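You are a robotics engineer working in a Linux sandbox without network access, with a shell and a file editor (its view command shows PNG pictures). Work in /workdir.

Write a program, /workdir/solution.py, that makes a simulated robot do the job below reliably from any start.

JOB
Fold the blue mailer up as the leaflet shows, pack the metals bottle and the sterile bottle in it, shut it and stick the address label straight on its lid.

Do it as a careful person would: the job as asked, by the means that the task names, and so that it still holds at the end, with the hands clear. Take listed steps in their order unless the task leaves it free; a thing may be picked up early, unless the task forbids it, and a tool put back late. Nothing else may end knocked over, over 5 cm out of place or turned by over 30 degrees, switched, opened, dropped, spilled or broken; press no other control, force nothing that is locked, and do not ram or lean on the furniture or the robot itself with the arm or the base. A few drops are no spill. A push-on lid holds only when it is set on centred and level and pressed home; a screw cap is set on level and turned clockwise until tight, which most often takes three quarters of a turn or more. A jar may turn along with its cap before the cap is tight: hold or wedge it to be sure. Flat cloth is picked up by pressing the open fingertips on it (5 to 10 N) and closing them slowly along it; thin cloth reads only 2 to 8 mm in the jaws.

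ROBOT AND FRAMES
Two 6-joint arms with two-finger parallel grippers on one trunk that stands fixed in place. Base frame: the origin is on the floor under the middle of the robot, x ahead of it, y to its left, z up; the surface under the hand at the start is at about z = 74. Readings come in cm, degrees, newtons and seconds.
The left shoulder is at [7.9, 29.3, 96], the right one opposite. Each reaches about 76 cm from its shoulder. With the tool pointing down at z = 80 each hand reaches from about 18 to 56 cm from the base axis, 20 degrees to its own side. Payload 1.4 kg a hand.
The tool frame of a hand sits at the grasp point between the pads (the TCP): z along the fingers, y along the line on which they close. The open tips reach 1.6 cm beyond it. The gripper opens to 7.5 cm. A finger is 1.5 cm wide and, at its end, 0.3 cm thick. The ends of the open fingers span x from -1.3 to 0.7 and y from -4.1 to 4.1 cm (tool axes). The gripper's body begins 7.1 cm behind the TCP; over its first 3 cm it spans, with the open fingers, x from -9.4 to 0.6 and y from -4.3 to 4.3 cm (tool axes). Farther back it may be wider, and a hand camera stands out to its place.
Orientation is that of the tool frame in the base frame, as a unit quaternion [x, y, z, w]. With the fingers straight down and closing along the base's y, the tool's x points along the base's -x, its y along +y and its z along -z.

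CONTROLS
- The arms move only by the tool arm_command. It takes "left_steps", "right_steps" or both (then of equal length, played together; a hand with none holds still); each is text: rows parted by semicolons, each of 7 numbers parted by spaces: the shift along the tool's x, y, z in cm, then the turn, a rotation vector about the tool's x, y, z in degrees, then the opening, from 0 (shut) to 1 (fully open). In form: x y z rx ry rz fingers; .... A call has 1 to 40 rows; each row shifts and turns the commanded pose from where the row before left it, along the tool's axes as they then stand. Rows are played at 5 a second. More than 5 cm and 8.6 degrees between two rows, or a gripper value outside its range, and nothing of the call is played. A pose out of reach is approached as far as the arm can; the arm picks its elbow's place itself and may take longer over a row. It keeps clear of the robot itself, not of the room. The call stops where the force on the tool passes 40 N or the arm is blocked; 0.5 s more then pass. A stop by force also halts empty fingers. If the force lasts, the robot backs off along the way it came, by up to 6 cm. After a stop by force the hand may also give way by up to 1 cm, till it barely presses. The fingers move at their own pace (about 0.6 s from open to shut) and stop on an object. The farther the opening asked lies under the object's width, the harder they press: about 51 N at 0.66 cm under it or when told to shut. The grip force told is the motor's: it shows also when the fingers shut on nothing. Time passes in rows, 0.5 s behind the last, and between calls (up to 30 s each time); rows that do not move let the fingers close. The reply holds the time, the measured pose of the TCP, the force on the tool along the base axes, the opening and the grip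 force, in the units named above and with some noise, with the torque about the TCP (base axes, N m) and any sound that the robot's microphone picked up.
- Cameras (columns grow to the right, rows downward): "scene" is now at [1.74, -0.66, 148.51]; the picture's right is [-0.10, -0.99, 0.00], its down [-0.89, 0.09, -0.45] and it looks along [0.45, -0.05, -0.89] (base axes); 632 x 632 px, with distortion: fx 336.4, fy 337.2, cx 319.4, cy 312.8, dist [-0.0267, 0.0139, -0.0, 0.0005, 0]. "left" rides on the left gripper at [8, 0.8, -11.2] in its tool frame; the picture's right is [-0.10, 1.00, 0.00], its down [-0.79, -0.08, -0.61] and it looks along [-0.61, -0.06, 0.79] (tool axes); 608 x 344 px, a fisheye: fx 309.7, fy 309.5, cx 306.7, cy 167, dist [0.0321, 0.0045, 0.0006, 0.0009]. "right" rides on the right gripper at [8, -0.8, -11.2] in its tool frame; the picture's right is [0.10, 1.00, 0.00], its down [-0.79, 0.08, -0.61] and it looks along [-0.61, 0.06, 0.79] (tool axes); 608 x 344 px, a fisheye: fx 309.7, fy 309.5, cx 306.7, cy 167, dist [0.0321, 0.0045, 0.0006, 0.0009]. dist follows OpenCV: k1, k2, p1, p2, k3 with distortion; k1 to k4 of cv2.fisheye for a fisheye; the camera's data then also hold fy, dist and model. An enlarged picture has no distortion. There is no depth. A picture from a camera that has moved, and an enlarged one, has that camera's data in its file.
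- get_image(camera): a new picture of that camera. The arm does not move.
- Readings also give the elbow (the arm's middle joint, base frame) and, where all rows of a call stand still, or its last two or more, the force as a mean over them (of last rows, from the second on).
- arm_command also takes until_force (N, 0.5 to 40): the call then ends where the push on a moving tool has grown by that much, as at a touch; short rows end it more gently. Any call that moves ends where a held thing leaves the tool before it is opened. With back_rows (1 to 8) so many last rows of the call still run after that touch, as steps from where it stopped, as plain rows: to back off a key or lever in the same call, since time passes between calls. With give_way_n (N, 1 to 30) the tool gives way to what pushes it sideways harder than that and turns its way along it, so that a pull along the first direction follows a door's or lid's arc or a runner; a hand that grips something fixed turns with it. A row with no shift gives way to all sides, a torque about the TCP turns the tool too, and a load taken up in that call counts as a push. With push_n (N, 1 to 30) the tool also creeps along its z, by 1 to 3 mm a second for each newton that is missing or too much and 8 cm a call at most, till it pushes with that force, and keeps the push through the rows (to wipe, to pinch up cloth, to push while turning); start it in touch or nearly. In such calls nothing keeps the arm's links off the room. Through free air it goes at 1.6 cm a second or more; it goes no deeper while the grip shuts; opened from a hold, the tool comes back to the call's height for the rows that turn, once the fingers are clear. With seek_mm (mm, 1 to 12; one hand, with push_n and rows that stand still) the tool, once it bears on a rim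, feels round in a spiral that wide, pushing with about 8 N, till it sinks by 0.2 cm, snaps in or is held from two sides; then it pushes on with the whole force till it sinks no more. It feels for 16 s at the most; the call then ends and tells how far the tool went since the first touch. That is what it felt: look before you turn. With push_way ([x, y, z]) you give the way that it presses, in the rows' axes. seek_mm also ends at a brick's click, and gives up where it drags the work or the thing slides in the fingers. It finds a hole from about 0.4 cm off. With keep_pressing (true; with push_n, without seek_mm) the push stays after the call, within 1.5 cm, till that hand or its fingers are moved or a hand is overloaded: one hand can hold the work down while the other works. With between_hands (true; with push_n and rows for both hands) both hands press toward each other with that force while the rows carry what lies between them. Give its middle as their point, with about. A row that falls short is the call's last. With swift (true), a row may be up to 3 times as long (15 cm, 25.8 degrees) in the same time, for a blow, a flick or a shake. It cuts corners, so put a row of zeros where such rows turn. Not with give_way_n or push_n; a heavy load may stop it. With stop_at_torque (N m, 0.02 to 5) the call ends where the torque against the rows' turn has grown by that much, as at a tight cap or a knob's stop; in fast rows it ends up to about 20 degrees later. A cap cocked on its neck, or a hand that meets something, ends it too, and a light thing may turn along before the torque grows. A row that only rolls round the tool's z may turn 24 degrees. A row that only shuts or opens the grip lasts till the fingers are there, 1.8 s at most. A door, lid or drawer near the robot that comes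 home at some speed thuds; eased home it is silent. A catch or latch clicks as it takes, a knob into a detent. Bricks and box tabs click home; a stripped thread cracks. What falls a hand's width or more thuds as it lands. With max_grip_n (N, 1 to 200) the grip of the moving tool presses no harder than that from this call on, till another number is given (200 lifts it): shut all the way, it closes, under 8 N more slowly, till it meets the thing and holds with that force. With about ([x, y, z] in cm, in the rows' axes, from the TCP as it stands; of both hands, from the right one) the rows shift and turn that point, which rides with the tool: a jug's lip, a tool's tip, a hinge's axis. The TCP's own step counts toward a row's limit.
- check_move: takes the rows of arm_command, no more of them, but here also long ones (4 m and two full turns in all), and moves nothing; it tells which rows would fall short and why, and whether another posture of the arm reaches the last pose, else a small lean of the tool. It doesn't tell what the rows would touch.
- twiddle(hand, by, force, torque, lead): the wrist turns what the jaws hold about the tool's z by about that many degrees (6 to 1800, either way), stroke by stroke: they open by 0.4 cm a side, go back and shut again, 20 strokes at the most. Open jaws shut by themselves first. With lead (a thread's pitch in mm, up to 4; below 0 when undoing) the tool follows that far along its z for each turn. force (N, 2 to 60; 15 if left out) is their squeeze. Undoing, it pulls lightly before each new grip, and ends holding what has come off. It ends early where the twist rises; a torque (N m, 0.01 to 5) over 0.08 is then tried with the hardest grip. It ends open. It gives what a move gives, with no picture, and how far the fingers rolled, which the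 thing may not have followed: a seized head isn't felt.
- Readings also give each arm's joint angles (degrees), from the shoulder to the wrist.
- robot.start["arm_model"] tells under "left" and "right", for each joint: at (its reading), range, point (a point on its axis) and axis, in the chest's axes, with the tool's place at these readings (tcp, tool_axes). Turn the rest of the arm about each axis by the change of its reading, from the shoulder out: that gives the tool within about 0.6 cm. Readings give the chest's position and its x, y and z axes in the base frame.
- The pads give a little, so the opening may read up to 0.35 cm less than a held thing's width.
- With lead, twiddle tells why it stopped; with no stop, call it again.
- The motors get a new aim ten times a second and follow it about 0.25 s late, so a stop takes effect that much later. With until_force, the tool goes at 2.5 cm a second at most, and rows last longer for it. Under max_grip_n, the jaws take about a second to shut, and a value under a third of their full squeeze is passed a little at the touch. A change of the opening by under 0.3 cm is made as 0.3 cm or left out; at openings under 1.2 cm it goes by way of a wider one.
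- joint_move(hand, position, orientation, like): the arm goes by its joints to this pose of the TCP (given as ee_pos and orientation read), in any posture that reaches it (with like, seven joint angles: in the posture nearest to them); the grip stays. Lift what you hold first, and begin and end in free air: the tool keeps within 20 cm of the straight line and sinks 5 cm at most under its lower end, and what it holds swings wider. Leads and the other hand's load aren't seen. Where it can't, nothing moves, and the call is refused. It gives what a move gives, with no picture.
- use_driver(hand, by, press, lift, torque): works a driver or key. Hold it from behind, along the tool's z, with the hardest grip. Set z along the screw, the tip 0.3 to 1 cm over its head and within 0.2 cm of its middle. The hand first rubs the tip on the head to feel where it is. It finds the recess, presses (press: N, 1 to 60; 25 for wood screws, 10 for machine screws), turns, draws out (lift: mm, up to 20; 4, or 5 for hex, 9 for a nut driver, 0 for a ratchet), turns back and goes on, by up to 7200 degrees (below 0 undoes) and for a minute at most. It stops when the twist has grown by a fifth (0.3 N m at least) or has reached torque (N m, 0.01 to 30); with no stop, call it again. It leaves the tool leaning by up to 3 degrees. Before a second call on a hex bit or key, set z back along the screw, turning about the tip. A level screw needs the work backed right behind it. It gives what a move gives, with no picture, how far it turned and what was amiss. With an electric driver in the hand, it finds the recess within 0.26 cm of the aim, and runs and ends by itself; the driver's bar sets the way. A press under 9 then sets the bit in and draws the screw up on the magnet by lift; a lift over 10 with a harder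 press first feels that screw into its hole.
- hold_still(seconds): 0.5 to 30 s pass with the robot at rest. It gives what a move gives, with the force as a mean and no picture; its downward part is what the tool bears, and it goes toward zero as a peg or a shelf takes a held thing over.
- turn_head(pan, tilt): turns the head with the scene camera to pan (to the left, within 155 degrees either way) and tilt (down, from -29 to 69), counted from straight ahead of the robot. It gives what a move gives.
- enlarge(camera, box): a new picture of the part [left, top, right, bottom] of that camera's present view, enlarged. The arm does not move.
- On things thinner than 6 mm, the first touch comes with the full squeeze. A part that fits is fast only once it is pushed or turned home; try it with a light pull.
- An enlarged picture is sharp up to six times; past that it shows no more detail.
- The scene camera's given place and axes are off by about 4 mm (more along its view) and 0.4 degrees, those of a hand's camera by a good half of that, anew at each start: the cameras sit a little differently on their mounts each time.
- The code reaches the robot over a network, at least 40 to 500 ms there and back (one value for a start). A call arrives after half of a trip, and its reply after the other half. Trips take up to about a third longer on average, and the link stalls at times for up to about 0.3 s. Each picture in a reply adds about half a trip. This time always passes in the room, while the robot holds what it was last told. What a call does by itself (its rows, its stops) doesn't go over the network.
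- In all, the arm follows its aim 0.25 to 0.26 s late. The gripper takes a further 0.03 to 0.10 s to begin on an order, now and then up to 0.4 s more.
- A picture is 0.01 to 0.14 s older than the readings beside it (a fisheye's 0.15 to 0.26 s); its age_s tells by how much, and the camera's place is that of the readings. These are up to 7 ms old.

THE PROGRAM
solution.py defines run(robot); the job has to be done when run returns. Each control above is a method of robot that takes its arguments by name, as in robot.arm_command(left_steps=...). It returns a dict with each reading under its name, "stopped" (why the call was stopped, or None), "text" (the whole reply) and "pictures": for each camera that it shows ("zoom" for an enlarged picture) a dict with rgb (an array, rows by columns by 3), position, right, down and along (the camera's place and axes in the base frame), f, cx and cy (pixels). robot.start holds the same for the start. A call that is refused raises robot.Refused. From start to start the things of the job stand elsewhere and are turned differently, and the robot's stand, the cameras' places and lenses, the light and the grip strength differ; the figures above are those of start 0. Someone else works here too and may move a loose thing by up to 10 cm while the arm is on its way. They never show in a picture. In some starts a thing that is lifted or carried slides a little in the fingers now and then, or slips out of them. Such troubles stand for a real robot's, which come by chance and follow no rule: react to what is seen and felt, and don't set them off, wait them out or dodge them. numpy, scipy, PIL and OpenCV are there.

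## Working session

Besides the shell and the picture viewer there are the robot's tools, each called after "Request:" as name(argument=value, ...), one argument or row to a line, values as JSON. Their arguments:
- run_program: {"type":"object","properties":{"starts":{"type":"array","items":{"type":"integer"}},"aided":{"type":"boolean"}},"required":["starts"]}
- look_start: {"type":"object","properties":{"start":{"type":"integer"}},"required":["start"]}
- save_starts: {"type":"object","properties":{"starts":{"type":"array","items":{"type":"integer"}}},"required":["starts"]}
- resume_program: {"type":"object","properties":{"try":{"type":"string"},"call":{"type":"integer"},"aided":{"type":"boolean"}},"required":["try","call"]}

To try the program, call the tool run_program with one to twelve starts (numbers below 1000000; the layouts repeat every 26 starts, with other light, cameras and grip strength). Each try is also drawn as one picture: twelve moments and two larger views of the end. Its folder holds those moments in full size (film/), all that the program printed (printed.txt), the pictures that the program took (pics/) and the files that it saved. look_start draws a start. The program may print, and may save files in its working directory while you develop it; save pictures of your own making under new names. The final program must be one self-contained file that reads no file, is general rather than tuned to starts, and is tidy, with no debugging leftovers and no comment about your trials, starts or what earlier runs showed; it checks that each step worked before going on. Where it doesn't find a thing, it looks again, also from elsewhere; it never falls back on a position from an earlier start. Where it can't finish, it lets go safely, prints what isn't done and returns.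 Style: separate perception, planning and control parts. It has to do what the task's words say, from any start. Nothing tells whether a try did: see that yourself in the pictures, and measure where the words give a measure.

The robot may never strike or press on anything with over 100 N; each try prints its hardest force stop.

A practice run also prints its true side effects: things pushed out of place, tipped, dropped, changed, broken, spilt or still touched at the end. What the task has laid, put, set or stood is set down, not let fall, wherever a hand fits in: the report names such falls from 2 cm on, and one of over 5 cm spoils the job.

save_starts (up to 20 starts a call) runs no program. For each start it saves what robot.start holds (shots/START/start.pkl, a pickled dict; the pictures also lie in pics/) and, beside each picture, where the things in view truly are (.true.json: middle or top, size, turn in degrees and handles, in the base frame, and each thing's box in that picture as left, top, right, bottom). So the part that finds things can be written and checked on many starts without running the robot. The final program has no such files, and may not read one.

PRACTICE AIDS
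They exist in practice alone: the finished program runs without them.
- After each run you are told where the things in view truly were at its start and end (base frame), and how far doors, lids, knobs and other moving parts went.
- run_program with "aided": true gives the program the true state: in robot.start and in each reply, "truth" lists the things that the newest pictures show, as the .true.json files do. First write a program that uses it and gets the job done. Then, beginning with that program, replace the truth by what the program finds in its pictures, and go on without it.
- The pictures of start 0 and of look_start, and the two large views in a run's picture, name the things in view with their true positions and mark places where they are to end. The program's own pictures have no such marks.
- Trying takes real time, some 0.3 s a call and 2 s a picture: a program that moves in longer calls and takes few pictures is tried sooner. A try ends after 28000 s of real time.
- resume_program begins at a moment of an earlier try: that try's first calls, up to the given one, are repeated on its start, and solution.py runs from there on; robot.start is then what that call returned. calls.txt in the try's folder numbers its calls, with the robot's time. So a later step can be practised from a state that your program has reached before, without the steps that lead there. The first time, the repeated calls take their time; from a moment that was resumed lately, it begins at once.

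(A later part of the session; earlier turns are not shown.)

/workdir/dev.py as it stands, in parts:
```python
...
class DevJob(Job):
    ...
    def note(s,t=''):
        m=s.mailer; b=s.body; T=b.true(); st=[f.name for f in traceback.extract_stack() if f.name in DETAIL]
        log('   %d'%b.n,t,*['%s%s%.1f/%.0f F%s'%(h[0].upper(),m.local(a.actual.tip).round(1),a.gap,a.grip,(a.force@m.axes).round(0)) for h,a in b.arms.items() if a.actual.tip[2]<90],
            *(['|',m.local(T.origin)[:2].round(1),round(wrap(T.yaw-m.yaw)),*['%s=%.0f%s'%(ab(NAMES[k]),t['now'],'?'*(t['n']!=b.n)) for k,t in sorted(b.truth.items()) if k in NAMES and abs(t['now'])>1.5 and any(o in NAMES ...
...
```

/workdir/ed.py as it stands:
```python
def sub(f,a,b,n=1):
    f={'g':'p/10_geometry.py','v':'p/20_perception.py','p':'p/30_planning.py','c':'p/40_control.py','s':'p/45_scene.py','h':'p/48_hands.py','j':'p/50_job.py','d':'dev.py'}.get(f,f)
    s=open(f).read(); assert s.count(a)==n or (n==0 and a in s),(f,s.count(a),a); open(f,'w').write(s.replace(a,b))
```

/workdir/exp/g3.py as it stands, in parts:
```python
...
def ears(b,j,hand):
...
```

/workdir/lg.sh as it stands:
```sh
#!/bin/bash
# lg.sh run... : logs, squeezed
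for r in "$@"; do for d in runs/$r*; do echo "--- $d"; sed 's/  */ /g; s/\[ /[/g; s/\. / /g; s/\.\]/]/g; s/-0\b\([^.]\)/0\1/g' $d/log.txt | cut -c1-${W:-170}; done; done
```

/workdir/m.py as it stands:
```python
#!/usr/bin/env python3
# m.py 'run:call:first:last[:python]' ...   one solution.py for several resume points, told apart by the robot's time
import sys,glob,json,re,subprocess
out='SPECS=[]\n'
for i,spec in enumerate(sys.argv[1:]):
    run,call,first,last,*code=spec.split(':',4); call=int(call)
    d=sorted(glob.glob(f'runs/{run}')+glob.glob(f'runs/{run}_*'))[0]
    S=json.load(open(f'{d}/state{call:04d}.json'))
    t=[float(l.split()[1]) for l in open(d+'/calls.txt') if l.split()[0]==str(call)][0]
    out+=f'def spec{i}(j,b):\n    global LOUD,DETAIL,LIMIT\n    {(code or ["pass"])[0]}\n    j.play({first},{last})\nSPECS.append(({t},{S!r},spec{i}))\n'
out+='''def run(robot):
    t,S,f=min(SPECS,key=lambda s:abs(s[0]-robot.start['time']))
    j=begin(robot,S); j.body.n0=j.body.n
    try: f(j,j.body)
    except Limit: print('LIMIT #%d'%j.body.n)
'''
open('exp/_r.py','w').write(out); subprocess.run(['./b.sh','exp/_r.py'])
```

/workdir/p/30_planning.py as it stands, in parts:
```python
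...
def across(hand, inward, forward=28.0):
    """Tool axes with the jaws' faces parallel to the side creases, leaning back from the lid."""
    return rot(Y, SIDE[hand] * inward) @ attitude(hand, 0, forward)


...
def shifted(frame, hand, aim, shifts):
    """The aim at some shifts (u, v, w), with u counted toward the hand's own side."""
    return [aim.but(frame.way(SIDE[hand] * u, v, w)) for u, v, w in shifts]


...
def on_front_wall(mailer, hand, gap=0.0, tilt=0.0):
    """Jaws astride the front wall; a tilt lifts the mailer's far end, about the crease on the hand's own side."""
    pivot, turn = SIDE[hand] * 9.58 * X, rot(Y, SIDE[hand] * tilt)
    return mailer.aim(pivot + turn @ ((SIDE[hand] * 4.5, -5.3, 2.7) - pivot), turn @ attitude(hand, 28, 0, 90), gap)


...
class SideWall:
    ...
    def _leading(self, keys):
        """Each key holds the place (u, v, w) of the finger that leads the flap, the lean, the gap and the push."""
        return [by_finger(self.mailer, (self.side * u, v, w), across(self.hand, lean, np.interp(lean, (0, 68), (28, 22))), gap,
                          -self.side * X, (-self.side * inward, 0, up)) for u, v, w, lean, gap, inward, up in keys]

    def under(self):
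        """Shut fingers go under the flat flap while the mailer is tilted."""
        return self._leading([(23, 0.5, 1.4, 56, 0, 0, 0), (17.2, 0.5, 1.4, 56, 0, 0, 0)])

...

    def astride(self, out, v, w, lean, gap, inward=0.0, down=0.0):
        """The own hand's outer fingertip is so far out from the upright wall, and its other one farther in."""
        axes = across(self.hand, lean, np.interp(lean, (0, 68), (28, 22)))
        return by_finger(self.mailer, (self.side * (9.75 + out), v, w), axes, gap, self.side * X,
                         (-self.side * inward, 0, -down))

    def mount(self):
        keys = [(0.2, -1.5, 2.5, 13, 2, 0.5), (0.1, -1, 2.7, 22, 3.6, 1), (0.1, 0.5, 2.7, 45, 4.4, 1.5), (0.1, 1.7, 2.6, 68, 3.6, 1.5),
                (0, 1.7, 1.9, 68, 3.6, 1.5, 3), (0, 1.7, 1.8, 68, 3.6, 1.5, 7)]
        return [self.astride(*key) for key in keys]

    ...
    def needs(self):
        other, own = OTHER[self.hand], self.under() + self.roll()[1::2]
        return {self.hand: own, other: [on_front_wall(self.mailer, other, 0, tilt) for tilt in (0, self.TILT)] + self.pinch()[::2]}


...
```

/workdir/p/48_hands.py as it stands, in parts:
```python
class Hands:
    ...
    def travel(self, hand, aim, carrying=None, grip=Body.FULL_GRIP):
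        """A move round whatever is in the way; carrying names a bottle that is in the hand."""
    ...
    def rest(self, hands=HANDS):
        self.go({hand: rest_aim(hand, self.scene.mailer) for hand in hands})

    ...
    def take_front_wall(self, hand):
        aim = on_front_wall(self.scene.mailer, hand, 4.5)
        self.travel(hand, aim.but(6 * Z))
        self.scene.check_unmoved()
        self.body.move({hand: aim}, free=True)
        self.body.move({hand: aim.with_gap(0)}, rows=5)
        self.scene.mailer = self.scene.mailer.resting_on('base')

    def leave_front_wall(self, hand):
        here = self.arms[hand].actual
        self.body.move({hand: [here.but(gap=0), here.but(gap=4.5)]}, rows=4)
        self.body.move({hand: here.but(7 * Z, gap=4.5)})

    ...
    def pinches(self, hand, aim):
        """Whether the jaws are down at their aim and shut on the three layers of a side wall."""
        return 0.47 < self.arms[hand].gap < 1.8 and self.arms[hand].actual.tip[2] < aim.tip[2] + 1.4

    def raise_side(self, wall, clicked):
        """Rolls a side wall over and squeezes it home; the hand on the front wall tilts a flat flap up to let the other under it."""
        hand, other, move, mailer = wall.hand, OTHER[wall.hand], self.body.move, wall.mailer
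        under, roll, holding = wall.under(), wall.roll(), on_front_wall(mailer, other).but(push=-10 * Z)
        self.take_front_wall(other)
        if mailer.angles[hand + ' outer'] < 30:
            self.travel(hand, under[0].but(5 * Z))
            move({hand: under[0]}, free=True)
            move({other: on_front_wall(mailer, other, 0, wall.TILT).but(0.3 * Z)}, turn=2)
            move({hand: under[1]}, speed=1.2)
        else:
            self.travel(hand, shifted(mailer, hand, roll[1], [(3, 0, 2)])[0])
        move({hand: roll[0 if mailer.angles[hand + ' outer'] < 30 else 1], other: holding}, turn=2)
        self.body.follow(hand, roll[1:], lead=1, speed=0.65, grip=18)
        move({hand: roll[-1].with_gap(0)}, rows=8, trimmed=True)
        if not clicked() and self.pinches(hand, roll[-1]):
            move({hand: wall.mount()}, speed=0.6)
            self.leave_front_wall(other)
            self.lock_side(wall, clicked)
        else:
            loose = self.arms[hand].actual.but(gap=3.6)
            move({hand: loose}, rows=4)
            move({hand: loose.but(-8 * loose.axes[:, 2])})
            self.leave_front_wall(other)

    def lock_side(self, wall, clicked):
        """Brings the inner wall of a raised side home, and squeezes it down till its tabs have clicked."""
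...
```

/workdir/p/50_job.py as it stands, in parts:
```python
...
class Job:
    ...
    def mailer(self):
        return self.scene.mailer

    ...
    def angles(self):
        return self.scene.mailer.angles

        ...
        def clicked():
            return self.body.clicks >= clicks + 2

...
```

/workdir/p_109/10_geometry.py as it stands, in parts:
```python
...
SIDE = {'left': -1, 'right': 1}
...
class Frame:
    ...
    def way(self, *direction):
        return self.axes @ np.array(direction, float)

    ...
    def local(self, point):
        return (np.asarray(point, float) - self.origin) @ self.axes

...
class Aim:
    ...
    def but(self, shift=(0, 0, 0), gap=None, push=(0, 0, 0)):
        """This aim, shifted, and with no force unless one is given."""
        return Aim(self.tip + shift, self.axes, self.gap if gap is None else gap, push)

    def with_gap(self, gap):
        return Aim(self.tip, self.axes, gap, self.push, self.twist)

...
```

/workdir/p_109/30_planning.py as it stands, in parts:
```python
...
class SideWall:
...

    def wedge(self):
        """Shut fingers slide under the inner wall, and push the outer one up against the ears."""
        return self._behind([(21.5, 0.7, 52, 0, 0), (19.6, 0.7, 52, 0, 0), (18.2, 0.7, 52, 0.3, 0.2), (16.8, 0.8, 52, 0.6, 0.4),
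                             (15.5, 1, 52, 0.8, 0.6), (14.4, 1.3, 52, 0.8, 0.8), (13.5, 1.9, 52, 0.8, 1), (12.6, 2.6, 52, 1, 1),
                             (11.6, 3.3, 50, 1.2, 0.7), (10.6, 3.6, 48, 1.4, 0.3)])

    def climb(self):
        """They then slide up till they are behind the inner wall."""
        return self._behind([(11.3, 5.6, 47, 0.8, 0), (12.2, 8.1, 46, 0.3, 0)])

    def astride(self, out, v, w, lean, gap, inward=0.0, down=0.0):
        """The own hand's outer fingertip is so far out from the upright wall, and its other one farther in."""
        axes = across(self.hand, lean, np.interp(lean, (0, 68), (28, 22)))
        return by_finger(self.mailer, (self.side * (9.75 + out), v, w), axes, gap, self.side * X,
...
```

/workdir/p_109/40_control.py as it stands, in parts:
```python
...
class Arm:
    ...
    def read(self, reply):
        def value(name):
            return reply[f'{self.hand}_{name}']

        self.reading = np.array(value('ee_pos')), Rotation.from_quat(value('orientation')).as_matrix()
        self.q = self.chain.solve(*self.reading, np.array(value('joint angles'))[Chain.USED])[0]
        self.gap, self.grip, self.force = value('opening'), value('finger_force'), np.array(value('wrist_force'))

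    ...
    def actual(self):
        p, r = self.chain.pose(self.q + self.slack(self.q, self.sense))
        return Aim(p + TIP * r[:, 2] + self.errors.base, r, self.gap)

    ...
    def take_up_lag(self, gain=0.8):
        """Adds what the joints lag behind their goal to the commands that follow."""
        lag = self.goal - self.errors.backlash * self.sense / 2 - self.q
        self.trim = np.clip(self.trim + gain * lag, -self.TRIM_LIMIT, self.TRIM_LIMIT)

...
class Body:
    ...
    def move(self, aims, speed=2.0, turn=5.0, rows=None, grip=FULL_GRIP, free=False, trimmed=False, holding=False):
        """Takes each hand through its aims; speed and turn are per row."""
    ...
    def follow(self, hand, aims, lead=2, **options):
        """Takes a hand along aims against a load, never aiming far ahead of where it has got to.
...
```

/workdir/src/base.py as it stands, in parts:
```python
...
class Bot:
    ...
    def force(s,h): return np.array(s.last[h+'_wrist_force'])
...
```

```bash
cd /workdir; W=170 ./lg.sh 112 | head -60
```

```text
--- runs/112_start7
== 5 rolling the side walls
 640 L[-4.4 -5.4 8.7]4.5/0 F[-1 -4 0] | [0.5 0.5] 0 RI=10?
 642 L[-4.5 -5.2 2.7]4.5/0 F[-1 0 2] | [0.5 0.5] 0 RI=10?
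 643 L[-4.4 -5.5 2.7]0.2/56 F[0 1 4] | [0.5 0.2] 0 RI=10?
 644 L[-4.4 -5.5 2.7]0.2/57 F[0 1 4] R[23 0.3 6.4]0.0/43 F[0 -1 3] | [0.5 0.2] 0 RI=10
 645 L[-4.4 -5.5 2.7]0.2/56 F[1 0 4] R[22.9 0.5 1.5]0.0/43 F[0 -2 3] | [0.5 0.2] 0 RI=10
 646 L[-5 -5.5 3.8]0.2/56 F[1 3 -1] R[22.9 0.7 1.5]0.0/43 F[-1 -1 2] | [0.3 0.1] 0 RI=10
 647 L[-4.9 -5.5 3.8]0.2/56 F[0 3 -1] R[17.3 0.7 1.4]0.0/43 F[2 -1 3] | [0.4 0 ] 0 RI=10
 648 L[-4.8 -5.4 2.9]0.2/56 F[-5 -5 13] R[16.8 0.6 2.4]0.0/43 F[1 0 -3] | [0 -0.1] 0 RI=24 RO=9 RT=7
 649 L[-4.8 -5.5 2.9]0.2/56 F[-4 -4 13] R[15.6 0.5 3.8]2.9/0 F[1 0 -5] | [0 -0.1] 0 RI=37 RO=22 RT=23
 650 L[-4.8 -5.5 2.9]0.2/56 F[-3 -4 12] R[13.9 0.7 5.1]4.5/0 F[2 0 -2] | [0 0] 1 RI=40 RO=26 RT=42
 651 L[-4.8 -5.4 2.9]0.2/56 F[-3 -4 13] R[12.6 0.2 4.5]5.0/0 F[3 -1 3] | [0 0] 1 RI=42 RO=25 RT=59
 652 L[-4.8 -5.4 2.9]0.2/56 F[-5 -3 13] R[12.3 0.4 4.2]5.0/2 F[9 -2 4] | [-0.1 0 ] 1 RI=20 RO=21 RT=46
 653 L[-4.8 -5.4 2.9]0.2/56 F[-4 -3 14] R[12.2 0.4 4.1]5.0/1 F[12 -2 6] | [-0.1 0.1] 1 RI=20 RO=20 RT=48
 654 L[-4.9 -5.4 2.9]0.2/56 F[-5 -4 14] R[12 0.5 4.2]5.0/2 F[13 -2 6] | [-0.2 0.1] 2 RI=20 RO=20 RT=53
 655 L[-4.9 -5.3 2.9]0.2/57 F[-5 -4 15] R[12 0.6 4.3]5.0/2 F[13 -3 6] | [-0.2 0.1] 2 RI=20 RO=21 RT=56
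 656 L[-5 -5.3 2.9]0.2/56 F[-3 -4 15] R[11.4 0.9 4.8]5.0/1 F[12 -1 5] | [-0.3 0.2] 2 RI=20 RO=27 RT=79
 657 L[-5 -5.3 2.9]0.2/56 F[-3 -3 12] R[7.4 -0.5 7.7]5.0/0 F[3 -1 4] | [-0.3 0.2] 2 RI=20 RO=87 RT=48
 658 L[-5 -5.3 2.9]0.2/56 F[-3 -3 12] R[6.6 -0.6 6.8]4.3/0 F[1 0 6] | [-0.3 0.2] 2 RI=20 RO=90 RT=89
 659 L[-5 -5.3 2.9]0.2/56 F[-3 -4 13] R[6.8 -0.6 6.5]4.3/0 F[0 -1 10] | [-0.3 0.2] 2 RI=20 RO=89 RT=100
 660 L[-5 -5.3 2.9]0.2/56 F[-3 -4 13] R[6.9 -0.5 6.4]4.3/0 F[1 -1 11] | [-0.3 0.2] 2 RI=20 RO=89 RT=100
 661 L[-5 -5.3 2.9]0.2/56 F[-2 -4 12] R[7 -0.4 6.4]4.3/0 F[-1 -2 11] | [-0.3 0.2] 2 RI=20 RO=90 RT=100
 662 L[-5 -5.3 2.9]0.2/56 F[-3 -3 13] R[7 -0.4 6.4]4.3/0 F[-1 -2 12] | [-0.3 0.2] 2 RI=20 RO=90 RT=100
 663 L[-5 -5.3 2.9]0.2/56 F[-2 -3 12] R[7 -0.4 6.4]4.3/0 F[-2 -3 12] | [-0.3 0.2] 2 RI=20 RO=90 RT=100
 664 L[-5 -5.3 2.9]0.2/56 F[-3 -3 13] R[7 -0.4 6.4]4.3/0 F[-1 -3 12] | [-0.3 0.2] 2 RI=20 RO=90 RT=100
 665 L[-5 -5.3 2.9]0.2/56 F[-3 -2 11] R[7 -0.4 6.4]4.3/0 F[-1 -2 11] | [-0.3 0.2] 2 RI=20 RO=90 RT=100
 666 L[-5 -5.2 2.9]0.2/57 F[-4 -2 13] R[8.3 2.8 4.9]0.0/43 F[0 0 14] | [-0.4 0.3] 2 RI=27 RO=90 RT=103
 667 L[-4.9 -5.2 2.9]0.2/56 F[-3 -2 13] R[7.4 3.3 5.7]3.6/0 F[0 0 -1] | [-0.4 0.3] 2 RI=20 RO=78 RT=84
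 668 L[-4.9 -5.2 2.9]0.2/56 F[-2 -3 12] R[9.4 -1.9 11.1]3.6/0 F[-4 3 0] | [-0.4 0.3] 2 RI=20 RO=51 RT=60
 669 L[-5.1 -5.1 3.3]4.5/0 F[1 -1 -2] R[9.5 -2 11.1]3.6/0 F[-4 2 0] | [-0.4 0.3] 2 RI=20 RO=51 RT=60
 670 L[-4.9 -5.1 10.1]4.5/0 F[0 0 -1] R[9.5 -2 11.1]3.6/0 F[-3 2 -1] | [-0.4 0.3] 2 RI=20 RO=51 RT=60
 raise_side#639-670 right clicks 0
 look#673 (39.4 11.3 -95)d[-0.4 0.6]+0 ov0.97 LFE=0(90) LBE=0(90) RO=51 RT=60(24) RI=20(65)
 674 L[-4.4 -5.4 8.7]4.5/0 F[-1 -4 -1] | [0.5 0.5] 0 RI=20 RO=51? RT=60?
 676 L[-4.6 -5.2 2.8]4.5/0 F[0 0 2] | [0.5 0.5] 0 RI=20 RO=51 RT=60?
 677 L[-4.5 -5.2 2.7]0.2/56 F[-1 1 3] | [0.5 0.4] 0 RI=20 RO=51 RT=60?
 678 L[-4.4 -5.2 2.7]0.2/56 F[-1 0 4] R[19.1 0.6 5.7]1.2/0 F[0 0 3] | [0.6 0.4] 0 RI=20 RO=51 RT=60
 679 L[-4.4 -4.9 3 ]0.2/56 F[-2 1 14] R[16.1 0.9 3.8]1.2/0 F[2 -3 2] | [0.6 0.4] 0 RI=20 RO=51 RT=60
 680 L[-4.4 -4.9 3 ]0.2/56 F[-2 1 14] R[15.2 0.6 4.4]3.0/0 F[0 -1 -3] | [0.6 0.4] 0 RI=20 RO=51 RT=60
 681 L[-4.4 -4.9 3 ]0.2/56 F[-3 1 14] R[14.1 0.6 4.6]4.5/0 F[0 0 -3] | [0.6 0.4] 0 RI=20 RO=51 RT=60
 682 L[-4.4 -4.9 3 ]0.2/56 F[-2 2 14] R[12.5 0.2 4.7]4.8/0 F[2 -1 3] | [0.6 0.4] 0 RI=20 RO=51 RT=60
 683 L[-4.3 -4.9 3 ]0.2/56 F[-1 0 14] R[10.9 0.2 5.3]4.8/0 F[2 -2 3] | [0.6 0.4] 0 RI=20 RO=58 RT=61
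 684 L[-4.3 -4.9 3 ]0.2/56 F[-2 0 14] R[9.9 -0.3 4.8]4.8/0 F[2 -1 2] | [0.6 0.4] 0 RI=22 RO=64 RT=68
 685 L[-4.3 -4.9 3 ]0.2/56 F[-3 0 15] R[9.6 -1.1 3.7]4.5/0 F[0 1 -2] | [0.6 0.4] 0 RI=27 RO=63 RT=84
 686 L[-4.4 -4.9 3 ]0.2/56 F[-3 0 17] R[8.7 -1 4 ]3.6/8 F[6 -4 9] | [0.6 0.4] 0 RI=64 RO=80 RT=50
 687 L[-4.4 -4.9 3 ]0.2/56 F[-3 0 13] R[8.6 -1 3.9]3.6/8 F[10 -7 16] | [0.6 0.4] 0 RI=64 RO=80 RT=50
 688 L[-4.4 -4.9 3 ]0.2/56 F[-3 1 13] R[8.6 -1 3.9]3.6/8 F[9 -7 19] | [0.6 0.4] 0 RI=64 RO=81 RT=49
 689 L[-4.4 -4.9 3 ]0.2/56 F[-2 1 13] R[8.5 -1 3.9]3.6/8 F[9 -6 18] | [0.6 0.4] 0 RI=67 RO=82 RT=46
```

```bash
cd /workdir; cat > e2.py <<'EOF'
exec(open('ed.py').read())
s=open('p/30_planning.py').read()
a=s.index("    def under(self):"); b=s.index("    def astride(self")
s=s[:a]+'''    def wedge(self):
        """Shut fingers go under the flat flap while the mailer is tilted, and push the outer wall up against the ears."""
        keys = [(23, 1.4, 0, 0), (17.2, 1.3, 0, 0), (16.2, 1.3, 0.6, 0.4), (15.2, 1.3, 0.8, 0.6), (14.3, 1.5, 1.5, 1.5), (13.5, 2, 1.5, 1.5),
                (12.6, 2.6, 1, 1), (11.6, 3.3, 1.2, 0.7), (10.7, 3.8, 1.4, 0.3)]
        return self._leading([(u, 0.5, w, 58, 0, inward, up) for u, w, inward, up in keys])

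    def roll(self):
        """The leading finger bears close to the top creases and draws away from them, so that the outer one bends first."""
        return self._leading([(14, 0.5, 6.9, 56, 4.5, 0, 0), (10.6, 0.3, 6.5, 56, 3, 1, 0), (9.5, 0, 6.6, 56, 3.4, 2, 0),
                              (8.5, -0.3, 6.7, 56, 3.8, 3, -1), (7.6, -0.6, 6.3, 56, 4.2, 2, -2), (7.1, -1, 5.1, 42, 3.9, 1.5, -3),
                              (7, -1, 3.7, 26, 3.35, 1, -3), (7.6, -1, 2.6, 13, 2.45, 1, -3), (8.6, -1, 2, 6, 1.4, 0.5, -3)])

'''+s[b:]
open('p/30_planning.py','w').write(s)
sub('p','self.under() + self.roll()[1::2]','self.wedge()[::3] + self.roll()[::2]')
s=open('p/48_hands.py').read()
a=s.index("        under, roll, holding ="); b=s.index("        move({hand: roll[-1].with_gap(0)}")
s=s[:a]+'''        wedge, roll, holding = wall.wedge(), wall.roll(), on_front_wall(mailer, other).but(push=-10 * Z)
        self.take_front_wall(other)
        if mailer.angles[hand + ' outer'] < 30:
            self.travel(hand, wedge[0].but(5 * Z))
            move({hand: wedge[0]}, free=True)
            move({other: on_front_wall(mailer, other, 0, wall.TILT).but(0.3 * Z)}, turn=2)
            move({hand: wedge[1]}, speed=1.2)
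            move({other: holding}, turn=2)
            self.body.follow(hand, wedge[2:], lead=2, speed=1)
        else:
            self.travel(hand, shifted(mailer, hand, roll[0], [(3, 0, 2)])[0])
            move({hand: roll[0], other: holding})
        for aim in roll[1:]:
            move({hand: aim}, speed=0.65, grip=25, trimmed=aim is not roll[1])
            self.arms[hand].take_up_lag(0.6)
'''+s[b:]
open('p/48_hands.py','w').write(s)
EOF
python3 e2.py; ./m.py "109_start7:635:5:5:DETAIL=('raise_side',); j.on=('right outer','right top','right inner','right back'); j.roll_sides=lambda:j.roll_side('right'); LIMIT=45"
```

```text
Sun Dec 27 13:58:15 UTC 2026
```

Request:
resume_program(
  try="109_start7",
  call=635,
  aided=true,
)

```text
start 7: the program ran to its end; ended at 1551 s after 44 calls; force stops 0; side effects: none; picture: runs/113_start7/film.png
truly, at the start (base frame, cm): blue mailer middle [38.0, 18.2, 74.1], turned -117.0 degrees; metals bottle middle [38.1, 41.3, 75.7], turned 1.0 degrees; blue mailer inside top [38.4, 18.0, 74.2], turned -117.0 degrees; sterile bottle middle [58.5, 34.8, 75.7], turned -59.0 degrees; address label middle [61.0, -19.4, 81.5], turned -125.0 degrees; blue mailer right inner wall middle [30.0, 2.6, 74.1], turned to 0.0 degrees (shut 90.0, open 0.0); blue mailer left front ear middle [36.5, 32.0, 74.1], turned to -0.0 degrees (shut 90.0, open 0.0); blue mailer right wall top middle [31.2, 5.0, 74.1], turned to 0.0 degrees (shut 90.0, open 0.0); blue mailer right outer wall middle [32.5, 7.4, 74.1], turned to 0.0 degrees (shut 90.0, open 0.0); blue mailer left wall top middle [44.8, 31.4, 74.1], turned to 0.0 degrees (shut 90.0, open 0.0); blue mailer right front ear middle [25.9, 11.3, 74.1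], turned to -0.0 degrees (shut 90.0, open 0.0); blue mailer left inner wall middle [46.0, 33.8, 74.1], turned to 0.0 degrees (shut 90.0, open 0.0); blue mailer left outer wall middle [43.5, 28.9, 74.1], turned to 0.0 degrees (shut 90.0, open 0.0); blue mailer right back ear middle [39.5, 4.3, 74.1], turned to 0.0 degrees (shut 90.0, open 0.0); blue mailer front wall middle [31.1, 21.7, 74.1], turned to 0.0 degrees (shut 90.0, open 0.0); blue mailer left back ear middle [50.1, 25.0, 74.1], turned to 0.0 degrees (shut 90.0, open 0.0)
truly, at the end (base frame, cm): blue mailer middle [40.3, 9.5, 74.1], turned -98.0 degrees; metals bottle middle [33.4, 51.2, 75.7], turned -60.0 degrees; blue mailer inside top [40.7, 9.4, 74.2], turned -98.0 degrees; sterile bottle middle [45.3, 51.4, 75.7], turned -90.0 degrees; address label middle [61.0, -19.4, 81.5], turned -125.0 degrees; blue mailer right lid wing middle [44.5, -1.8, 84.5], turned to -9.5 degrees (shut 90.0, open 0.0); blue mailer right wall top middle [38.9, 0.2, 79.1], turned to 96.4 degrees (shut 90.0, open 0.0); blue mailer left lid wing middle [46.6, 19.2, 84.5], turned to 18.5 degrees (shut 90.0, open 0.0); blue mailer left wall top middle [41.6, 18.8, 79.1], turned to 90.6 degrees (shut 90.0, open 0.0); blue mailer right outer wall middle [38.9, 0.0, 76.6], turned to 89.5 degrees (shut 90.0, open 0.0); blue mailer right front ear middle [35.9, 0.7, 76.5], turned to 89.5 degrees (shut 90.0, open 0.0); blue mailer right inner wall middle [39.0, 0.4, 76.6], turned to 83.7 degrees (shut 90.0, open 0.0); blue mailer right back ear middle [41.9, -0.2, 76.5], turned to 89.5 degrees (shut 90.0, open 0.0); blue mailer left outer wall middle [41.6, 19.0, 76.6], turned to 89.4 degrees (shut 90.0, open 0.0); blue mailer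 left inner wall middle [41.6, 18.5, 76.6], turned to 88.5 degrees (shut 90.0, open 0.0); blue mailer tuck flap middle [45.8, 8.7, 91.7], turned to -0.0 degrees (shut 90.0, open 0.0)
truly, parts that move: blue mailer right inner wall turns from 90 (shut) to 0 (open) degrees: 0 at the start, 0 to 118.9 on the way, 83.7 at the end; blue mailer left front ear turns from 90 (shut) to 0 (open) degrees: -0 at the start, -0 to -0 on the way, -0 at the end; blue mailer right wall top turns from 90 (shut) to 0 (open) degrees: 0 at the start, -1.4 to 100.6 on the way, 96.4 at the end; blue mailer right outer wall turns from 90 (shut) to 0 (open) degrees: 0 at the start, 0 to 90.5 on the way, 89.5 at the end; blue mailer left wall top turns from 90 (shut) to 0 (open) degrees: 0 at the start, 0 to 90.9 on the way, 90.6 at the end; blue mailer right front ear turns from 90 (shut) to 0 (open) degrees: -0 at the start, -0 to 90 on the way, 89.5 at the end; blue mailer left inner wall turns from 90 (shut) to 0 (open) degrees: 0 at the start, 0 to 88.5 on the way, 88.5 at the end; blue mailer left outer wall turns from 90 (shut) to 0 (open) degrees: 0 at the start, 0 to 89.5 on the way, 89.4 at the end
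THROUGH #679
```

```bash
cd /workdir; W=170 ./lg.sh 113 | tail -n +8 | head -60
```

```text
 646 L[-5 -5.6 3.7]0.2/56 F[1 3 -1] R[23 0.7 1.6]0.0/43 F[0 -2 3] | [0.4 -0.1] 0 RBE=77? RI=10
 647 L[-4.9 -5.6 3.8]0.2/56 F[0 3 -1] R[17.2 0.9 1.5]0.0/43 F[2 -1 4] | [0.4 -0.1] 0 RBE=77 RI=10
 648 L[-4.8 -5.3 2.9]0.2/56 F[-4 -3 12] R[17.2 0.9 1.5]0.0/44 F[2 -1 3] | [0.1 0 ] 0 RBE=77 RI=19 RO=8 RT=4
 649 L[-4.8 -5.4 2.9]0.2/56 F[-4 -4 14] R[14.4 0.8 1.5]0.0/43 F[4 -2 -4] | [0.1 0 ] 0 RBE=77 RI=24 RO=17 RT=9
 650 L[-4.8 -5.3 2.9]0.2/56 F[-4 -4 15] R[13.4 0.9 2.1]0.0/43 F[5 1 -3] | [0 0.2] 1 RBE=79 RI=19 RO=30 RT=5
 651 L[-4.8 -5.3 2.9]0.2/56 F[-3 -2 13] R[11.1 0.6 3.5]0.0/43 F[2 -1 -3] | [0 0.2] 1 RBE=86 RI=14 RO=62
 652 L[-4.8 -5.3 2.9]0.2/56 F[-4 -3 13] R[11.4 0.4 5.3]3.0/0 F[0 2 -4] | [0 0.2] 1 RBE=88 RI=14 RO=76 RT=2
 653 L[-4.8 -5.3 2.9]0.2/56 F[-3 -2 13] R[9.9 0.3 6.1]3.3/0 F[2 -2 4] | [0 0.2] 1 RBE=89 RI=17 RO=87 RT=3
 654 L[-4.8 -5.3 2.9]0.2/56 F[-4 -3 13] R[9.2 -0.2 5.5]3.9/0 F[3 -2 2] | [0 0.2] 1 RBE=90 RI=24 RO=90 RT=8
 655 L[-4.8 -5.3 2.9]0.2/56 F[-4 -3 11] R[8.7 -0.2 5 ]4.2/1 F[3 -1 5] | [0 0.2] 1 RBE=90 RI=35 RO=90 RT=16
 656 L[-4.8 -5.2 2.9]0.2/56 F[-4 -3 13] R[8.8 -0.8 3.3]3.9/1 F[0 1 0] | [0 0.2] 1 RBE=89 RI=40 RO=85 RT=80
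 657 L[-4.8 -5.2 2.9]0.2/56 F[-3 -3 13] R[8.5 -1.3 2.8]3.4/1 F[3 0 3] | [0 0.2] 1 RBE=89 RI=47 RO=88 RT=89
 658 L[-4.8 -5.2 2.9]0.2/56 F[-3 -3 13] R[8.8 -1.5 2.1]2.5/1 F[3 -1 2] | [0 0.2] 1 RBE=89 RI=59 RO=89 RT=101
 659 L[-4.7 -5.2 2.9]0.2/56 F[-3 -3 13] R[8.6 -1.4 2.1]1.5/6 F[2 -1 2] | [0.1 0.2] 1 RBE=89 RI=62 RO=89 RT=100
 660 L[-4.7 -5.2 2.9]0.2/56 F[-3 -3 13] R[8.7 -1.3 2.1]1.4/56 F[2 -2 4] | [0.1 0.2] 1 RBE=89 RI=66 RO=89 RT=98
 661 L[-4.7 -5.2 2.9]0.2/56 F[-2 -3 12] R[8.8 1.4 3.8]3.5/5 F[2 0 10] | [0.1 0.2] 1 RBE=90 RI=45 RO=75 RT=69
 662 L[-4.8 -4.8 3.1]4.5/0 F[-1 -1 -2] R[8.8 1.3 3.7]3.5/5 F[2 0 10] | [0.1 0.2] 1 RBE=89 RI=46 RO=75 RT=68
 663 L[-4.6 -5.2 10 ]4.5/0 F[0 0 -2] R[8.8 1.3 3.7]3.5/5 F[2 0 8] | [0.1 0.2] 1 RBE=88 RI=46 RO=75 RT=68
 664 L[8.5 -3.3 9.4]4.8/0 F[-3 -2 0] R[8.8 1.3 3.7]3.5/6 F[2 0 11] | [0.1 0.2] 1 RBE=88 RI=47 RO=75 RT=67
 665 L[8.5 -2.6 4.7]3.6/1 F[-3 -5 15] R[8.8 1.4 3.5]3.8/3 F[0 -1 9] | [0.1 0.3] 2 RBE=88 RI=95 RO=79 RT=27
 666 L[9 -1.7 4.7]3.6/1 F[-2 -3 10] R[9.5 1.3 3.3]3.7/0 F[-1 0 -4] | [0.7 1.3] 1 RBE=89 RI=96 RO=80 RT=26
 667 L[9.6 -1 4.6]3.1/8 F[-6 -6 13] R[9.7 1.6 3.3]3.7/0 F[-1 1 -5] | [1.1 2.1] 2 RBE=89 RI=109 RO=82 RT=15
 668 L[10 -1.8 2.8]0.8/13 F[0 0 5] R[9.6 1.4 3.5]3.7/0 F[-1 1 -4] | [1.1 1.5] 1 RBE=90 RI=112 RO=90 RT=69
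 669 L[9.8 -1.9 5.8]0.6/11 F[-2 1 -2] R[12.3 0.6 5.9]7.5/0 F[-3 0 -4] | [1.5 1.6] -1 RBE=90 RI=119 RO=90 RT=61
 670 L[9.8 -1.8 5.9]0.6/10 F[0 0 -3] R[8.2 2.7 4.5]7.5/0 F[3 -2 3] | [1.5 1.7] -1 RBE=90 RI=119 RO=90 RT=61
 SOUND 671 heard: click, click
 671 L[9.9 -2 5.9]0.6/13 F[-1 1 -3] R[8 2.5 4.7]4.9/30 F[0 1 0] | [1.5 1.5] -2 RBE=90 RI=84 RO=90 RT=97
 672 L[9.8 -1.9 6.1]0.6/12 F[0 1 -1] R[8.2 2.6 4.6]7.5/0 F[-1 -1 3] | [1.5 1.6] -2 RBE=90 RI=84 RO=90 RT=97
 673 L[9.9 -1.9 6.2]0.6/13 F[1 1 -2] R[12.1 0.8 6.2]7.5/0 F[-2 1 -4] | [1.5 1.6] -2 RBE=90 RI=84 RO=90 RT=97
 674 L[10.1 -2 3.1]0.8/15 F[1 -2 7] R[12.4 1 6.1]7.5/0 F[-1 1 -4] | [1.1 1.2] 1 RBE=90 RI=84 RO=90 RT=97
 675 L[9.4 -2.5 2.7]3.5/0 F[-2 -1 -2] R[12.6 1.1 6.1]7.5/0 F[0 2 -4] | [0.8 0.9] -1 RBE=90 RI=84 RO=90 RT=96
 676 L[8.9 -6.6 10.9]3.6/0 F[2 3 -1] R[12.6 1 6.2]7.5/0 F[-1 1 -3] | [0.8 0.9] -1 RBE=90 RI=84 RO=90 RT=96
 lock_side#663-676 right clicks 2
 raise_side#639-676 right clicks 2
 look#679 (39.8 10.1 -98)d[-0.5 0.6]0 ov0.97 LFE=0(90) LBE=0(90) RO=90 RT=96(25) RI=84(69)
 done #679 t0 cpu3
```

```bash
cd /workdir; cat > e2.py <<'EOF'
exec(open('ed.py').read())
sub('p','(8.6, -1, 2, 6, 1.4, 0.5, -3)','(8.4, -1, 2, -3, 1.6, 0.5, -3)')
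sub('p','''    def astride(self''','''    def rocked(self, lean, twist):
        """Shut jaws that lean on the doubled wall; as they roll on it, they draw the inner wall up or down."""
        axes = across(self.hand, lean)
        aim = self.mailer.aim(np.array([self.side * 9.3, -1.7, 3.3]) + 1.5 * axes[:, 2], axes, 0, -12 * Z)
        aim.twist = self.mailer.way(0, self.side * twist, 0)
        return aim

    def astride(self''')
sub('h','''        move({hand: roll[-1].with_gap(0)}, rows=8, trimmed=True)
''','''        move({hand: roll[-1].with_gap(0)}, rows=4, trimmed=True)
        for lean, twist in ((5, 20), (12, 80), (0, 0), (-8, -120), (-16, -150), (-24, -150), (0, 0), (-16, -150), (0, 0)):
            if not clicked():
                move({hand: wall.rocked(lean, twist)}, rows=5)
''')
sub('d',"'%s%s%.1f/%.0f F%s'%(h[0].upper(),m.local(a.actual.tip).round(1),a.gap,a.grip,(a.force@m.axes).round(0))","'%s%s%.1f/%.0f <%.0f F%s'%(h[0].upper(),m.local(a.actual.tip).round(1),a.gap,a.grip,np.degrees(np.arctan2(-SIDE[h]*(a.actual.axes[:,2]@m.axes[:,0]),-a.actual.axes[2,2])),(a.force@m.axes).round(0))")
EOF
python3 e2.py; ./m.py "109_start7:635:5:5:DETAIL=('raise_side',); j.on=('right outer','right top','right inner'); j.roll_sides=lambda:j.roll_side('right'); LIMIT=35"
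```

```text
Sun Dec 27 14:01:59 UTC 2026
```

Request:
resume_program(
  try="109_start7",
  call=635,
  aided=true,
)

```text
start 7: the program ran to its end; ended at 1529 s after 39 calls; force stops 0; side effects: kit mailer right side is still touched; kit mailer right inner is still touched; picture: runs/114_start7/film.png
truly, at the start (base frame, cm): blue mailer middle [38.0, 18.2, 74.1], turned -117.0 degrees; metals bottle middle [38.1, 41.3, 75.7], turned 1.0 degrees; blue mailer inside top [38.4, 18.0, 74.2], turned -117.0 degrees; sterile bottle middle [58.5, 34.8, 75.7], turned -59.0 degrees; address label middle [61.0, -19.4, 81.5], turned -125.0 degrees; blue mailer right inner wall middle [30.0, 2.6, 74.1], turned to 0.0 degrees (shut 90.0, open 0.0); blue mailer left front ear middle [36.5, 32.0, 74.1], turned to -0.0 degrees (shut 90.0, open 0.0); blue mailer right wall top middle [31.2, 5.0, 74.1], turned to 0.0 degrees (shut 90.0, open 0.0); blue mailer right outer wall middle [32.5, 7.4, 74.1], turned to 0.0 degrees (shut 90.0, open 0.0); blue mailer left wall top middle [44.8, 31.4, 74.1], turned to 0.0 degrees (shut 90.0, open 0.0); blue mailer right front ear middle [25.9, 11.3, 74.1], turned to -0.0 degrees (shut 90.0, open 0.0); blue mailer left inner wall middle [46.0, 33.8, 74.1], turned to 0.0 degrees (shut 90.0, open 0.0); blue mailer left outer wall middle [43.5, 28.9, 74.1], turned to 0.0 degrees (shut 90.0, open 0.0); blue mailer right back ear middle [39.5, 4.3, 74.1], turned to 0.0 degrees (shut 90.0, open 0.0); blue mailer front wall middle [31.1, 21.7, 74.1], turned to 0.0 degrees (shut 90.0, open 0.0); blue mailer left back ear middle [50.1, 25.0, 74.1], turned to 0.0 degrees (shut 90.0, open 0.0)
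truly, at the end (base frame, cm): blue mailer middle [39.3, 10.9, 74.1], turned -90.0 degrees; metals bottle middle [33.4, 51.2, 75.7], turned -60.0 degrees; blue mailer inside top [39.7, 10.9, 74.2], turned -90.0 degrees; sterile bottle middle [45.3, 51.4, 75.7], turned -90.0 degrees; address label middle [61.0, -19.4, 81.5], turned -125.0 degrees; blue mailer right wall top middle [39.3, -2.6, 77.5], turned to 56.1 degrees (shut 90.0, open 0.0); blue mailer right front ear middle [36.3, 1.4, 76.4], turned to 86.7 degrees (shut 90.0, open 0.0); blue mailer right inner wall middle [39.3, -0.2, 78.5], turned to 66.6 degrees (shut 90.0, open 0.0); blue mailer right outer wall middle [39.3, -0.6, 75.7], turned to 38.5 degrees (shut 90.0, open 0.0); blue mailer right back ear middle [42.4, 1.3, 76.5], turned to 83.6 degrees (shut 90.0, open 0.0); blue mailer right lid wing middle [45.3, 0.4, 84.5], turned to -9.5 degrees (shut 90.0, open 0.0); blue mailer front wall middle [34.0, 10.9, 76.6], turned to 90.4 degrees (shut 90.0, open 0.0); blue mailer back wall middle [44.7, 10.9, 76.6], turned to 87.9 degrees (shut 90.0, open 0.0); blue mailer lid middle [45.0, 10.9, 84.3], turned to -0.4 degrees (shut 90.0, open 0.0); blue mailer tuck flap middle [45.3, 10.9, 91.7], turned to -0.0 degrees (shut 90.0, open 0.0); blue mailer left inner wall middle [39.3, 20.0, 76.6], turned to 88.5 degrees (shut 90.0, open 0.0)
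truly, parts that move: blue mailer right inner wall turns from 90 (shut) to 0 (open) degrees: 0 at the start, 0 to 122.7 on the way, 66.6 at the end; blue mailer left front ear turns from 90 (shut) to 0 (open) degrees: -0 at the start, -0 to -0 on the way, -0 at the end; blue mailer right wall top turns from 90 (shut) to 0 (open) degrees: 0 at the start, -1.4 to 100.9 on the way, 56.1 at the end; blue mailer right outer wall turns from 90 (shut) to 0 (open) degrees: 0 at the start, 0 to 90.5 on the way, 38.5 at the end; blue mailer left wall top turns from 90 (shut) to 0 (open) degrees: 0 at the start, 0 to 90.9 on the way, 90.7 at the end; blue mailer right front ear turns from 90 (shut) to 0 (open) degrees: -0 at the start, -0 to 90 on the way, 86.7 at the end; blue mailer left inner wall turns from 90 (shut) to 0 (open) degrees: 0 at the start, 0 to 88.5 on the way, 88.5 at the end; blue mailer left outer wall turns from 90 (shut) to 0 (open) degrees: 0 at the start, 0 to 89.5 on the way, 89.4 at the end
LIMIT #674
```

```bash
cd /workdir; W=170 ./lg.sh 114 | tail -n +13 | head -60
```

```text
 651 L[-4.9 -5.3 2.9]0.2/56 <28 F[-3 -2 13] R[11.1 0.5 3.6]0.0/43 <59 F[2 -1 -3] | [-0.1 0.1] 1 RI=14 RO=62
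 652 L[-4.9 -5.3 2.9]0.2/56 <28 F[-3 -2 13] R[11.5 0.4 5.2]3.0/0 <56 F[1 2 -4] | [-0.1 0.1] 1 RI=14 RO=76 RT=2
 653 L[-4.9 -5.3 2.9]0.2/56 <28 F[-2 -2 12] R[9.9 0.3 6 ]3.3/0 <58 F[2 -1 2] | [-0.1 0.1] 1 RI=16 RO=86 RT=3
 654 L[-4.9 -5.3 2.9]0.2/56 <27 F[-2 -2 11] R[9.2 -0.3 5.4]3.9/0 <57 F[3 -3 2] | [-0.1 0.1] 1 RI=24 RO=90 RT=8
 655 L[-4.8 -5.3 2.9]0.2/56 <27 F[-3 -3 12] R[8.6 -0.3 5 ]4.2/1 <57 F[3 0 4] | [-0.1 0.1] 1 RI=35 RO=90 RT=15
 656 L[-4.8 -5.3 2.9]0.2/56 <27 F[-4 -2 12] R[8.9 -0.8 3.4]3.9/1 <41 F[1 1 0] | [-0.1 0.1] 1 RI=40 RO=84 RT=80
 657 L[-4.8 -5.3 2.9]0.2/56 <27 F[-3 -3 12] R[8.5 -1.2 2.8]3.4/1 <26 F[2 -1 2] | [0 0.1] 1 RI=46 RO=88 RT=93
 658 L[-4.8 -5.3 2.9]0.2/56 <27 F[-2 -3 13] R[8.7 -1.5 2.1]2.5/1 <13 F[3 -1 2] | [0 0.1] 1 RI=59 RO=89 RT=101
 659 L[-4.8 -5.3 2.9]0.2/56 <27 F[-3 -3 12] R[8.4 -1.4 1.9]1.7/9 <-1 F[3 -2 3] | [0 0.1] 1 RI=64 RO=90 RT=99
 660 L[-4.8 -5.2 2.9]0.2/56 <27 F[-3 -3 14] R[9 -1.3 1.9]0.6/33 <-3 F[3 -2 2] | [0 0.1] 1 RI=110 RO=90 RT=70
 661 L[-4.8 -5.2 2.9]0.2/56 <27 F[-1 -3 13] R[8.4 -1.2 2.4]0.6/56 <6 F[-9 3 12] | [0.1 0.2] 1 RI=116 RO=90 RT=64
 662 L[-4.7 -5 2.9]0.2/56 <27 F[-2 -1 14] R[8.5 -1.2 2.4]1.0/56 <12 F[-7 2 12] | [0.1 0.3] 0 RI=123 RO=90 RT=51
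 663 L[-4.7 -5 2.9]0.2/56 <27 F[-3 -3 13] R[8.7 -1.2 2.3]0.6/56 <1 F[3 0 12] | [0.2 0.3] 0 RI=112 RO=90 RT=69
 664 L[-4.7 -5 2.9]0.2/57 <27 F[-2 -1 13] R[8.6 -1.2 2.3]0.7/56 <-6 F[5 -2 15] | [0.2 0.3] 0 RI=105 RO=90 RT=75
 665 L[-4.7 -5 2.9]0.2/56 <27 F[-3 -2 14] R[8.6 -1.2 2.3]0.7/57 <-6 F[4 -1 14] | [0.2 0.3] 0 RI=105 RO=90 RT=76
 666 L[-4.7 -5 2.9]0.2/56 <27 F[-3 -2 13] R[8.8 -1.3 2.3]0.7/56 <-6 F[5 -1 14] | [0.2 0.3] 0 RI=105 RO=90 RT=76
 667 L[-4.2 -4.9 2.9]0.2/56 <27 F[1 -2 12] R[9.1 -1.3 2.5]1.2/56 <16 F[-10 2 10] | [0.8 0.3] -1 RI=122 RO=90 RT=49
 668 L[-4.2 -5 2.9]0.2/56 <28 F[0 -2 11] R[9.3 -1.3 2.3]0.6/56 <0 F[1 -1 13] | [0.9 0.3] -1 RI=108 RO=90 RT=73
 669 L[-4.1 -5 2.9]0.2/56 <28 F[1 -2 12] R[9.2 -1.3 2.4]1.1/56 <15 F[-11 3 11] | [1 0.2] -1 RI=119 RO=90 RT=52
 670 L[-3.7 -4.9 2.9]0.2/56 <28 F[1 -2 12] R[11.5 0.8 5.3]3.9/0 <73 F[0 -1 2] | [1.3 0.5] 0 RI=65 RO=61 RT=51
 671 L[-3.5 -4.7 3.2]4.5/0 <29 F[-1 1 0] R[11.4 0.8 5.6]3.9/0 <74 F[1 -2 2] | [0.7 0.6] -1 RI=65 RO=56 RT=51
 672 L[-3.8 -4.9 10 ]4.5/0 <28 F[0 -1 -3] R[11.4 0.8 5.6]3.9/0 <74 F[0 -1 3] | [0.7 0.6] -1 RI=65 RO=56 RT=51
 673 L[8.4 -3.4 9.4]4.8/0 <7 F[-3 -3 0] R[11.4 0.9 5.7]3.9/0 <74 F[1 -1 4] | [0.6 0.6] -1 RI=65 RO=56 RT=51
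 674 L[9.6 -1.7 4.2]3.5/0 <9 F[0 -1 6] R[11.7 1.1 5.2]3.7/1 <73 F[0 0 0] | [-0.5 -0.3] 7 RI=67 RO=38 RT=56
```

```bash
cd /workdir; cat > e2.py <<'EOF'
exec(open('ed.py').read())
sub('h','''        for lean, twist in ((5, 20), (12, 80), (0, 0), (-8, -120), (-16, -150), (-24, -150), (0, 0), (-16, -150), (0, 0)):
            if not clicked():
                move({hand: wall.rocked(lean, twist)}, rows=5)
        if not clicked() and self.pinches(hand, roll[-1]):
            move({hand: wall.mount()}, speed=0.6)
            self.leave_front_wall(other)
            self.lock_side(wall, clicked)
        else:
            loose = self.arms[hand].actual.but(gap=3.6)
            move({hand: loose}, rows=4)
            move({hand: loose.but(-8 * loose.axes[:, 2])})
            self.leave_front_wall(other)
''','''        move({hand: wall.rocked(0, 0)}, rows=5)
        self.leave_front_wall(other)
        self.rest([other])
        for lean, twist in ((-6, -100), (-12, -150), (-18, -150), (-24, -150), (-30, -150)):
            if not clicked():
                move({hand: wall.rocked(lean, twist)}, rows=5)
        move({hand: wall.rocked(0, 0).but()}, rows=5)
        loose = self.arms[hand].actual.but(gap=3.6)
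        move({hand: loose}, rows=4)
        move({hand: loose.but(-8 * loose.axes[:, 2])})
''')
EOF
python3 e2.py; ./m.py "109_start7:635:5:5:DETAIL=('raise_side',); j.on=('right outer','right top','right inner'); j.roll_sides=lambda:j.roll_side('right'); LIMIT=66; b.chk=True; b.joints=True"
```

```text
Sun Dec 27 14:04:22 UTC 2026
```

Request:
resume_program(
  try="109_start7",
  call=635,
  aided=true,
)

```text
start 7: the program ran to its end; ended at 1530 s after 66 calls; force stops 0; side effects: none; picture: runs/115_start7/film.png
truly, at the start (base frame, cm): blue mailer middle [38.0, 18.2, 74.1], turned -117.0 degrees; metals bottle middle [38.1, 41.3, 75.7], turned 1.0 degrees; blue mailer inside top [38.4, 18.0, 74.2], turned -117.0 degrees; sterile bottle middle [58.5, 34.8, 75.7], turned -59.0 degrees; address label middle [61.0, -19.4, 81.5], turned -125.0 degrees; blue mailer right inner wall middle [30.0, 2.6, 74.1], turned to 0.0 degrees (shut 90.0, open 0.0); blue mailer left front ear middle [36.5, 32.0, 74.1], turned to -0.0 degrees (shut 90.0, open 0.0); blue mailer right wall top middle [31.2, 5.0, 74.1], turned to 0.0 degrees (shut 90.0, open 0.0); blue mailer right outer wall middle [32.5, 7.4, 74.1], turned to 0.0 degrees (shut 90.0, open 0.0); blue mailer left wall top middle [44.8, 31.4, 74.1], turned to 0.0 degrees (shut 90.0, open 0.0); blue mailer right front ear middle [25.9, 11.3, 74.1], turned to -0.0 degrees (shut 90.0, open 0.0); blue mailer left inner wall middle [46.0, 33.8, 74.1], turned to 0.0 degrees (shut 90.0, open 0.0); blue mailer left outer wall middle [43.5, 28.9, 74.1], turned to 0.0 degrees (shut 90.0, open 0.0); blue mailer right back ear middle [39.5, 4.3, 74.1], turned to 0.0 degrees (shut 90.0, open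 0.0); blue mailer front wall middle [31.1, 21.7, 74.1], turned to 0.0 degrees (shut 90.0, open 0.0); blue mailer left back ear middle [50.1, 25.0, 74.1], turned to 0.0 degrees (shut 90.0, open 0.0)
truly, at the end (base frame, cm): blue mailer middle [40.0, 10.1, 74.1], turned -96.0 degrees; metals bottle middle [33.4, 51.2, 75.7], turned -60.0 degrees; blue mailer inside top [40.4, 10.1, 74.2], turned -96.0 degrees; sterile bottle middle [45.3, 51.4, 75.7], turned -90.0 degrees; address label middle [61.0, -19.4, 81.5], turned -125.0 degrees; blue mailer right lid wing middle [44.6, -1.0, 84.5], turned to -9.4 degrees (shut 90.0, open 0.0); blue mailer left lid wing middle [46.0, 20.0, 84.5], turned to 18.5 degrees (shut 90.0, open 0.0); blue mailer right wall top middle [39.0, 0.8, 79.1], turned to 83.5 degrees (shut 90.0, open 0.0); blue mailer left wall top middle [41.0, 19.5, 79.1], turned to 90.7 degrees (shut 90.0, open 0.0); blue mailer right outer wall middle [38.9, 0.6, 76.6], turned to 89.5 degrees (shut 90.0, open 0.0); blue mailer right front ear middle [36.0, 1.1, 76.4], turned to 89.5 degrees (shut 90.0, open 0.0); blue mailer left outer wall middle [41.0, 19.7, 76.6], turned to 89.5 degrees (shut 90.0, open 0.0); blue mailer right inner wall middle [39.0, 1.0, 76.7], turned to 97.0 degrees (shut 90.0, open 0.0); blue mailer left inner wall middle [40.9, 19.2, 76.6], turned to 88.5 degrees (shut 90.0, open 0.0); blue mailer right back ear middle [42.0, 0.5, 76.5], turned to 89.5 degrees (shut 90.0, open 0.0); blue mailer tuck flap middle [45.6, 9.5, 91.7], turned to -0.0 degrees (shut 90.0, open 0.0)
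truly, parts that move: blue mailer right inner wall turns from 90 (shut) to 0 (open) degrees: 0 at the start, 0 to 108.6 on the way, 97 at the end; blue mailer left front ear turns from 90 (shut) to 0 (open) degrees: -0 at the start, -0 to -0 on the way, -0 at the end; blue mailer right wall top turns from 90 (shut) to 0 (open) degrees: 0 at the start, -1.4 to 100.7 on the way, 83.5 at the end; blue mailer right outer wall turns from 90 (shut) to 0 (open) degrees: 0 at the start, 0 to 90.5 on the way, 89.5 at the end; blue mailer left wall top turns from 90 (shut) to 0 (open) degrees: 0 at the start, 0 to 90.9 on the way, 90.7 at the end; blue mailer right front ear turns from 90 (shut) to 0 (open) degrees: -0 at the start, -0 to 90 on the way, 89.5 at the end; blue mailer left inner wall turns from 90 (shut) to 0 (open) degrees: 0 at the start, 0 to 88.5 on the way, 88.5 at the end; blue mailer left outer wall turns from 90 (shut) to 0 (open) degrees: 0 at the start, 0 to 89.5 on the way, 89.5 at the end
THROUGH #701
```

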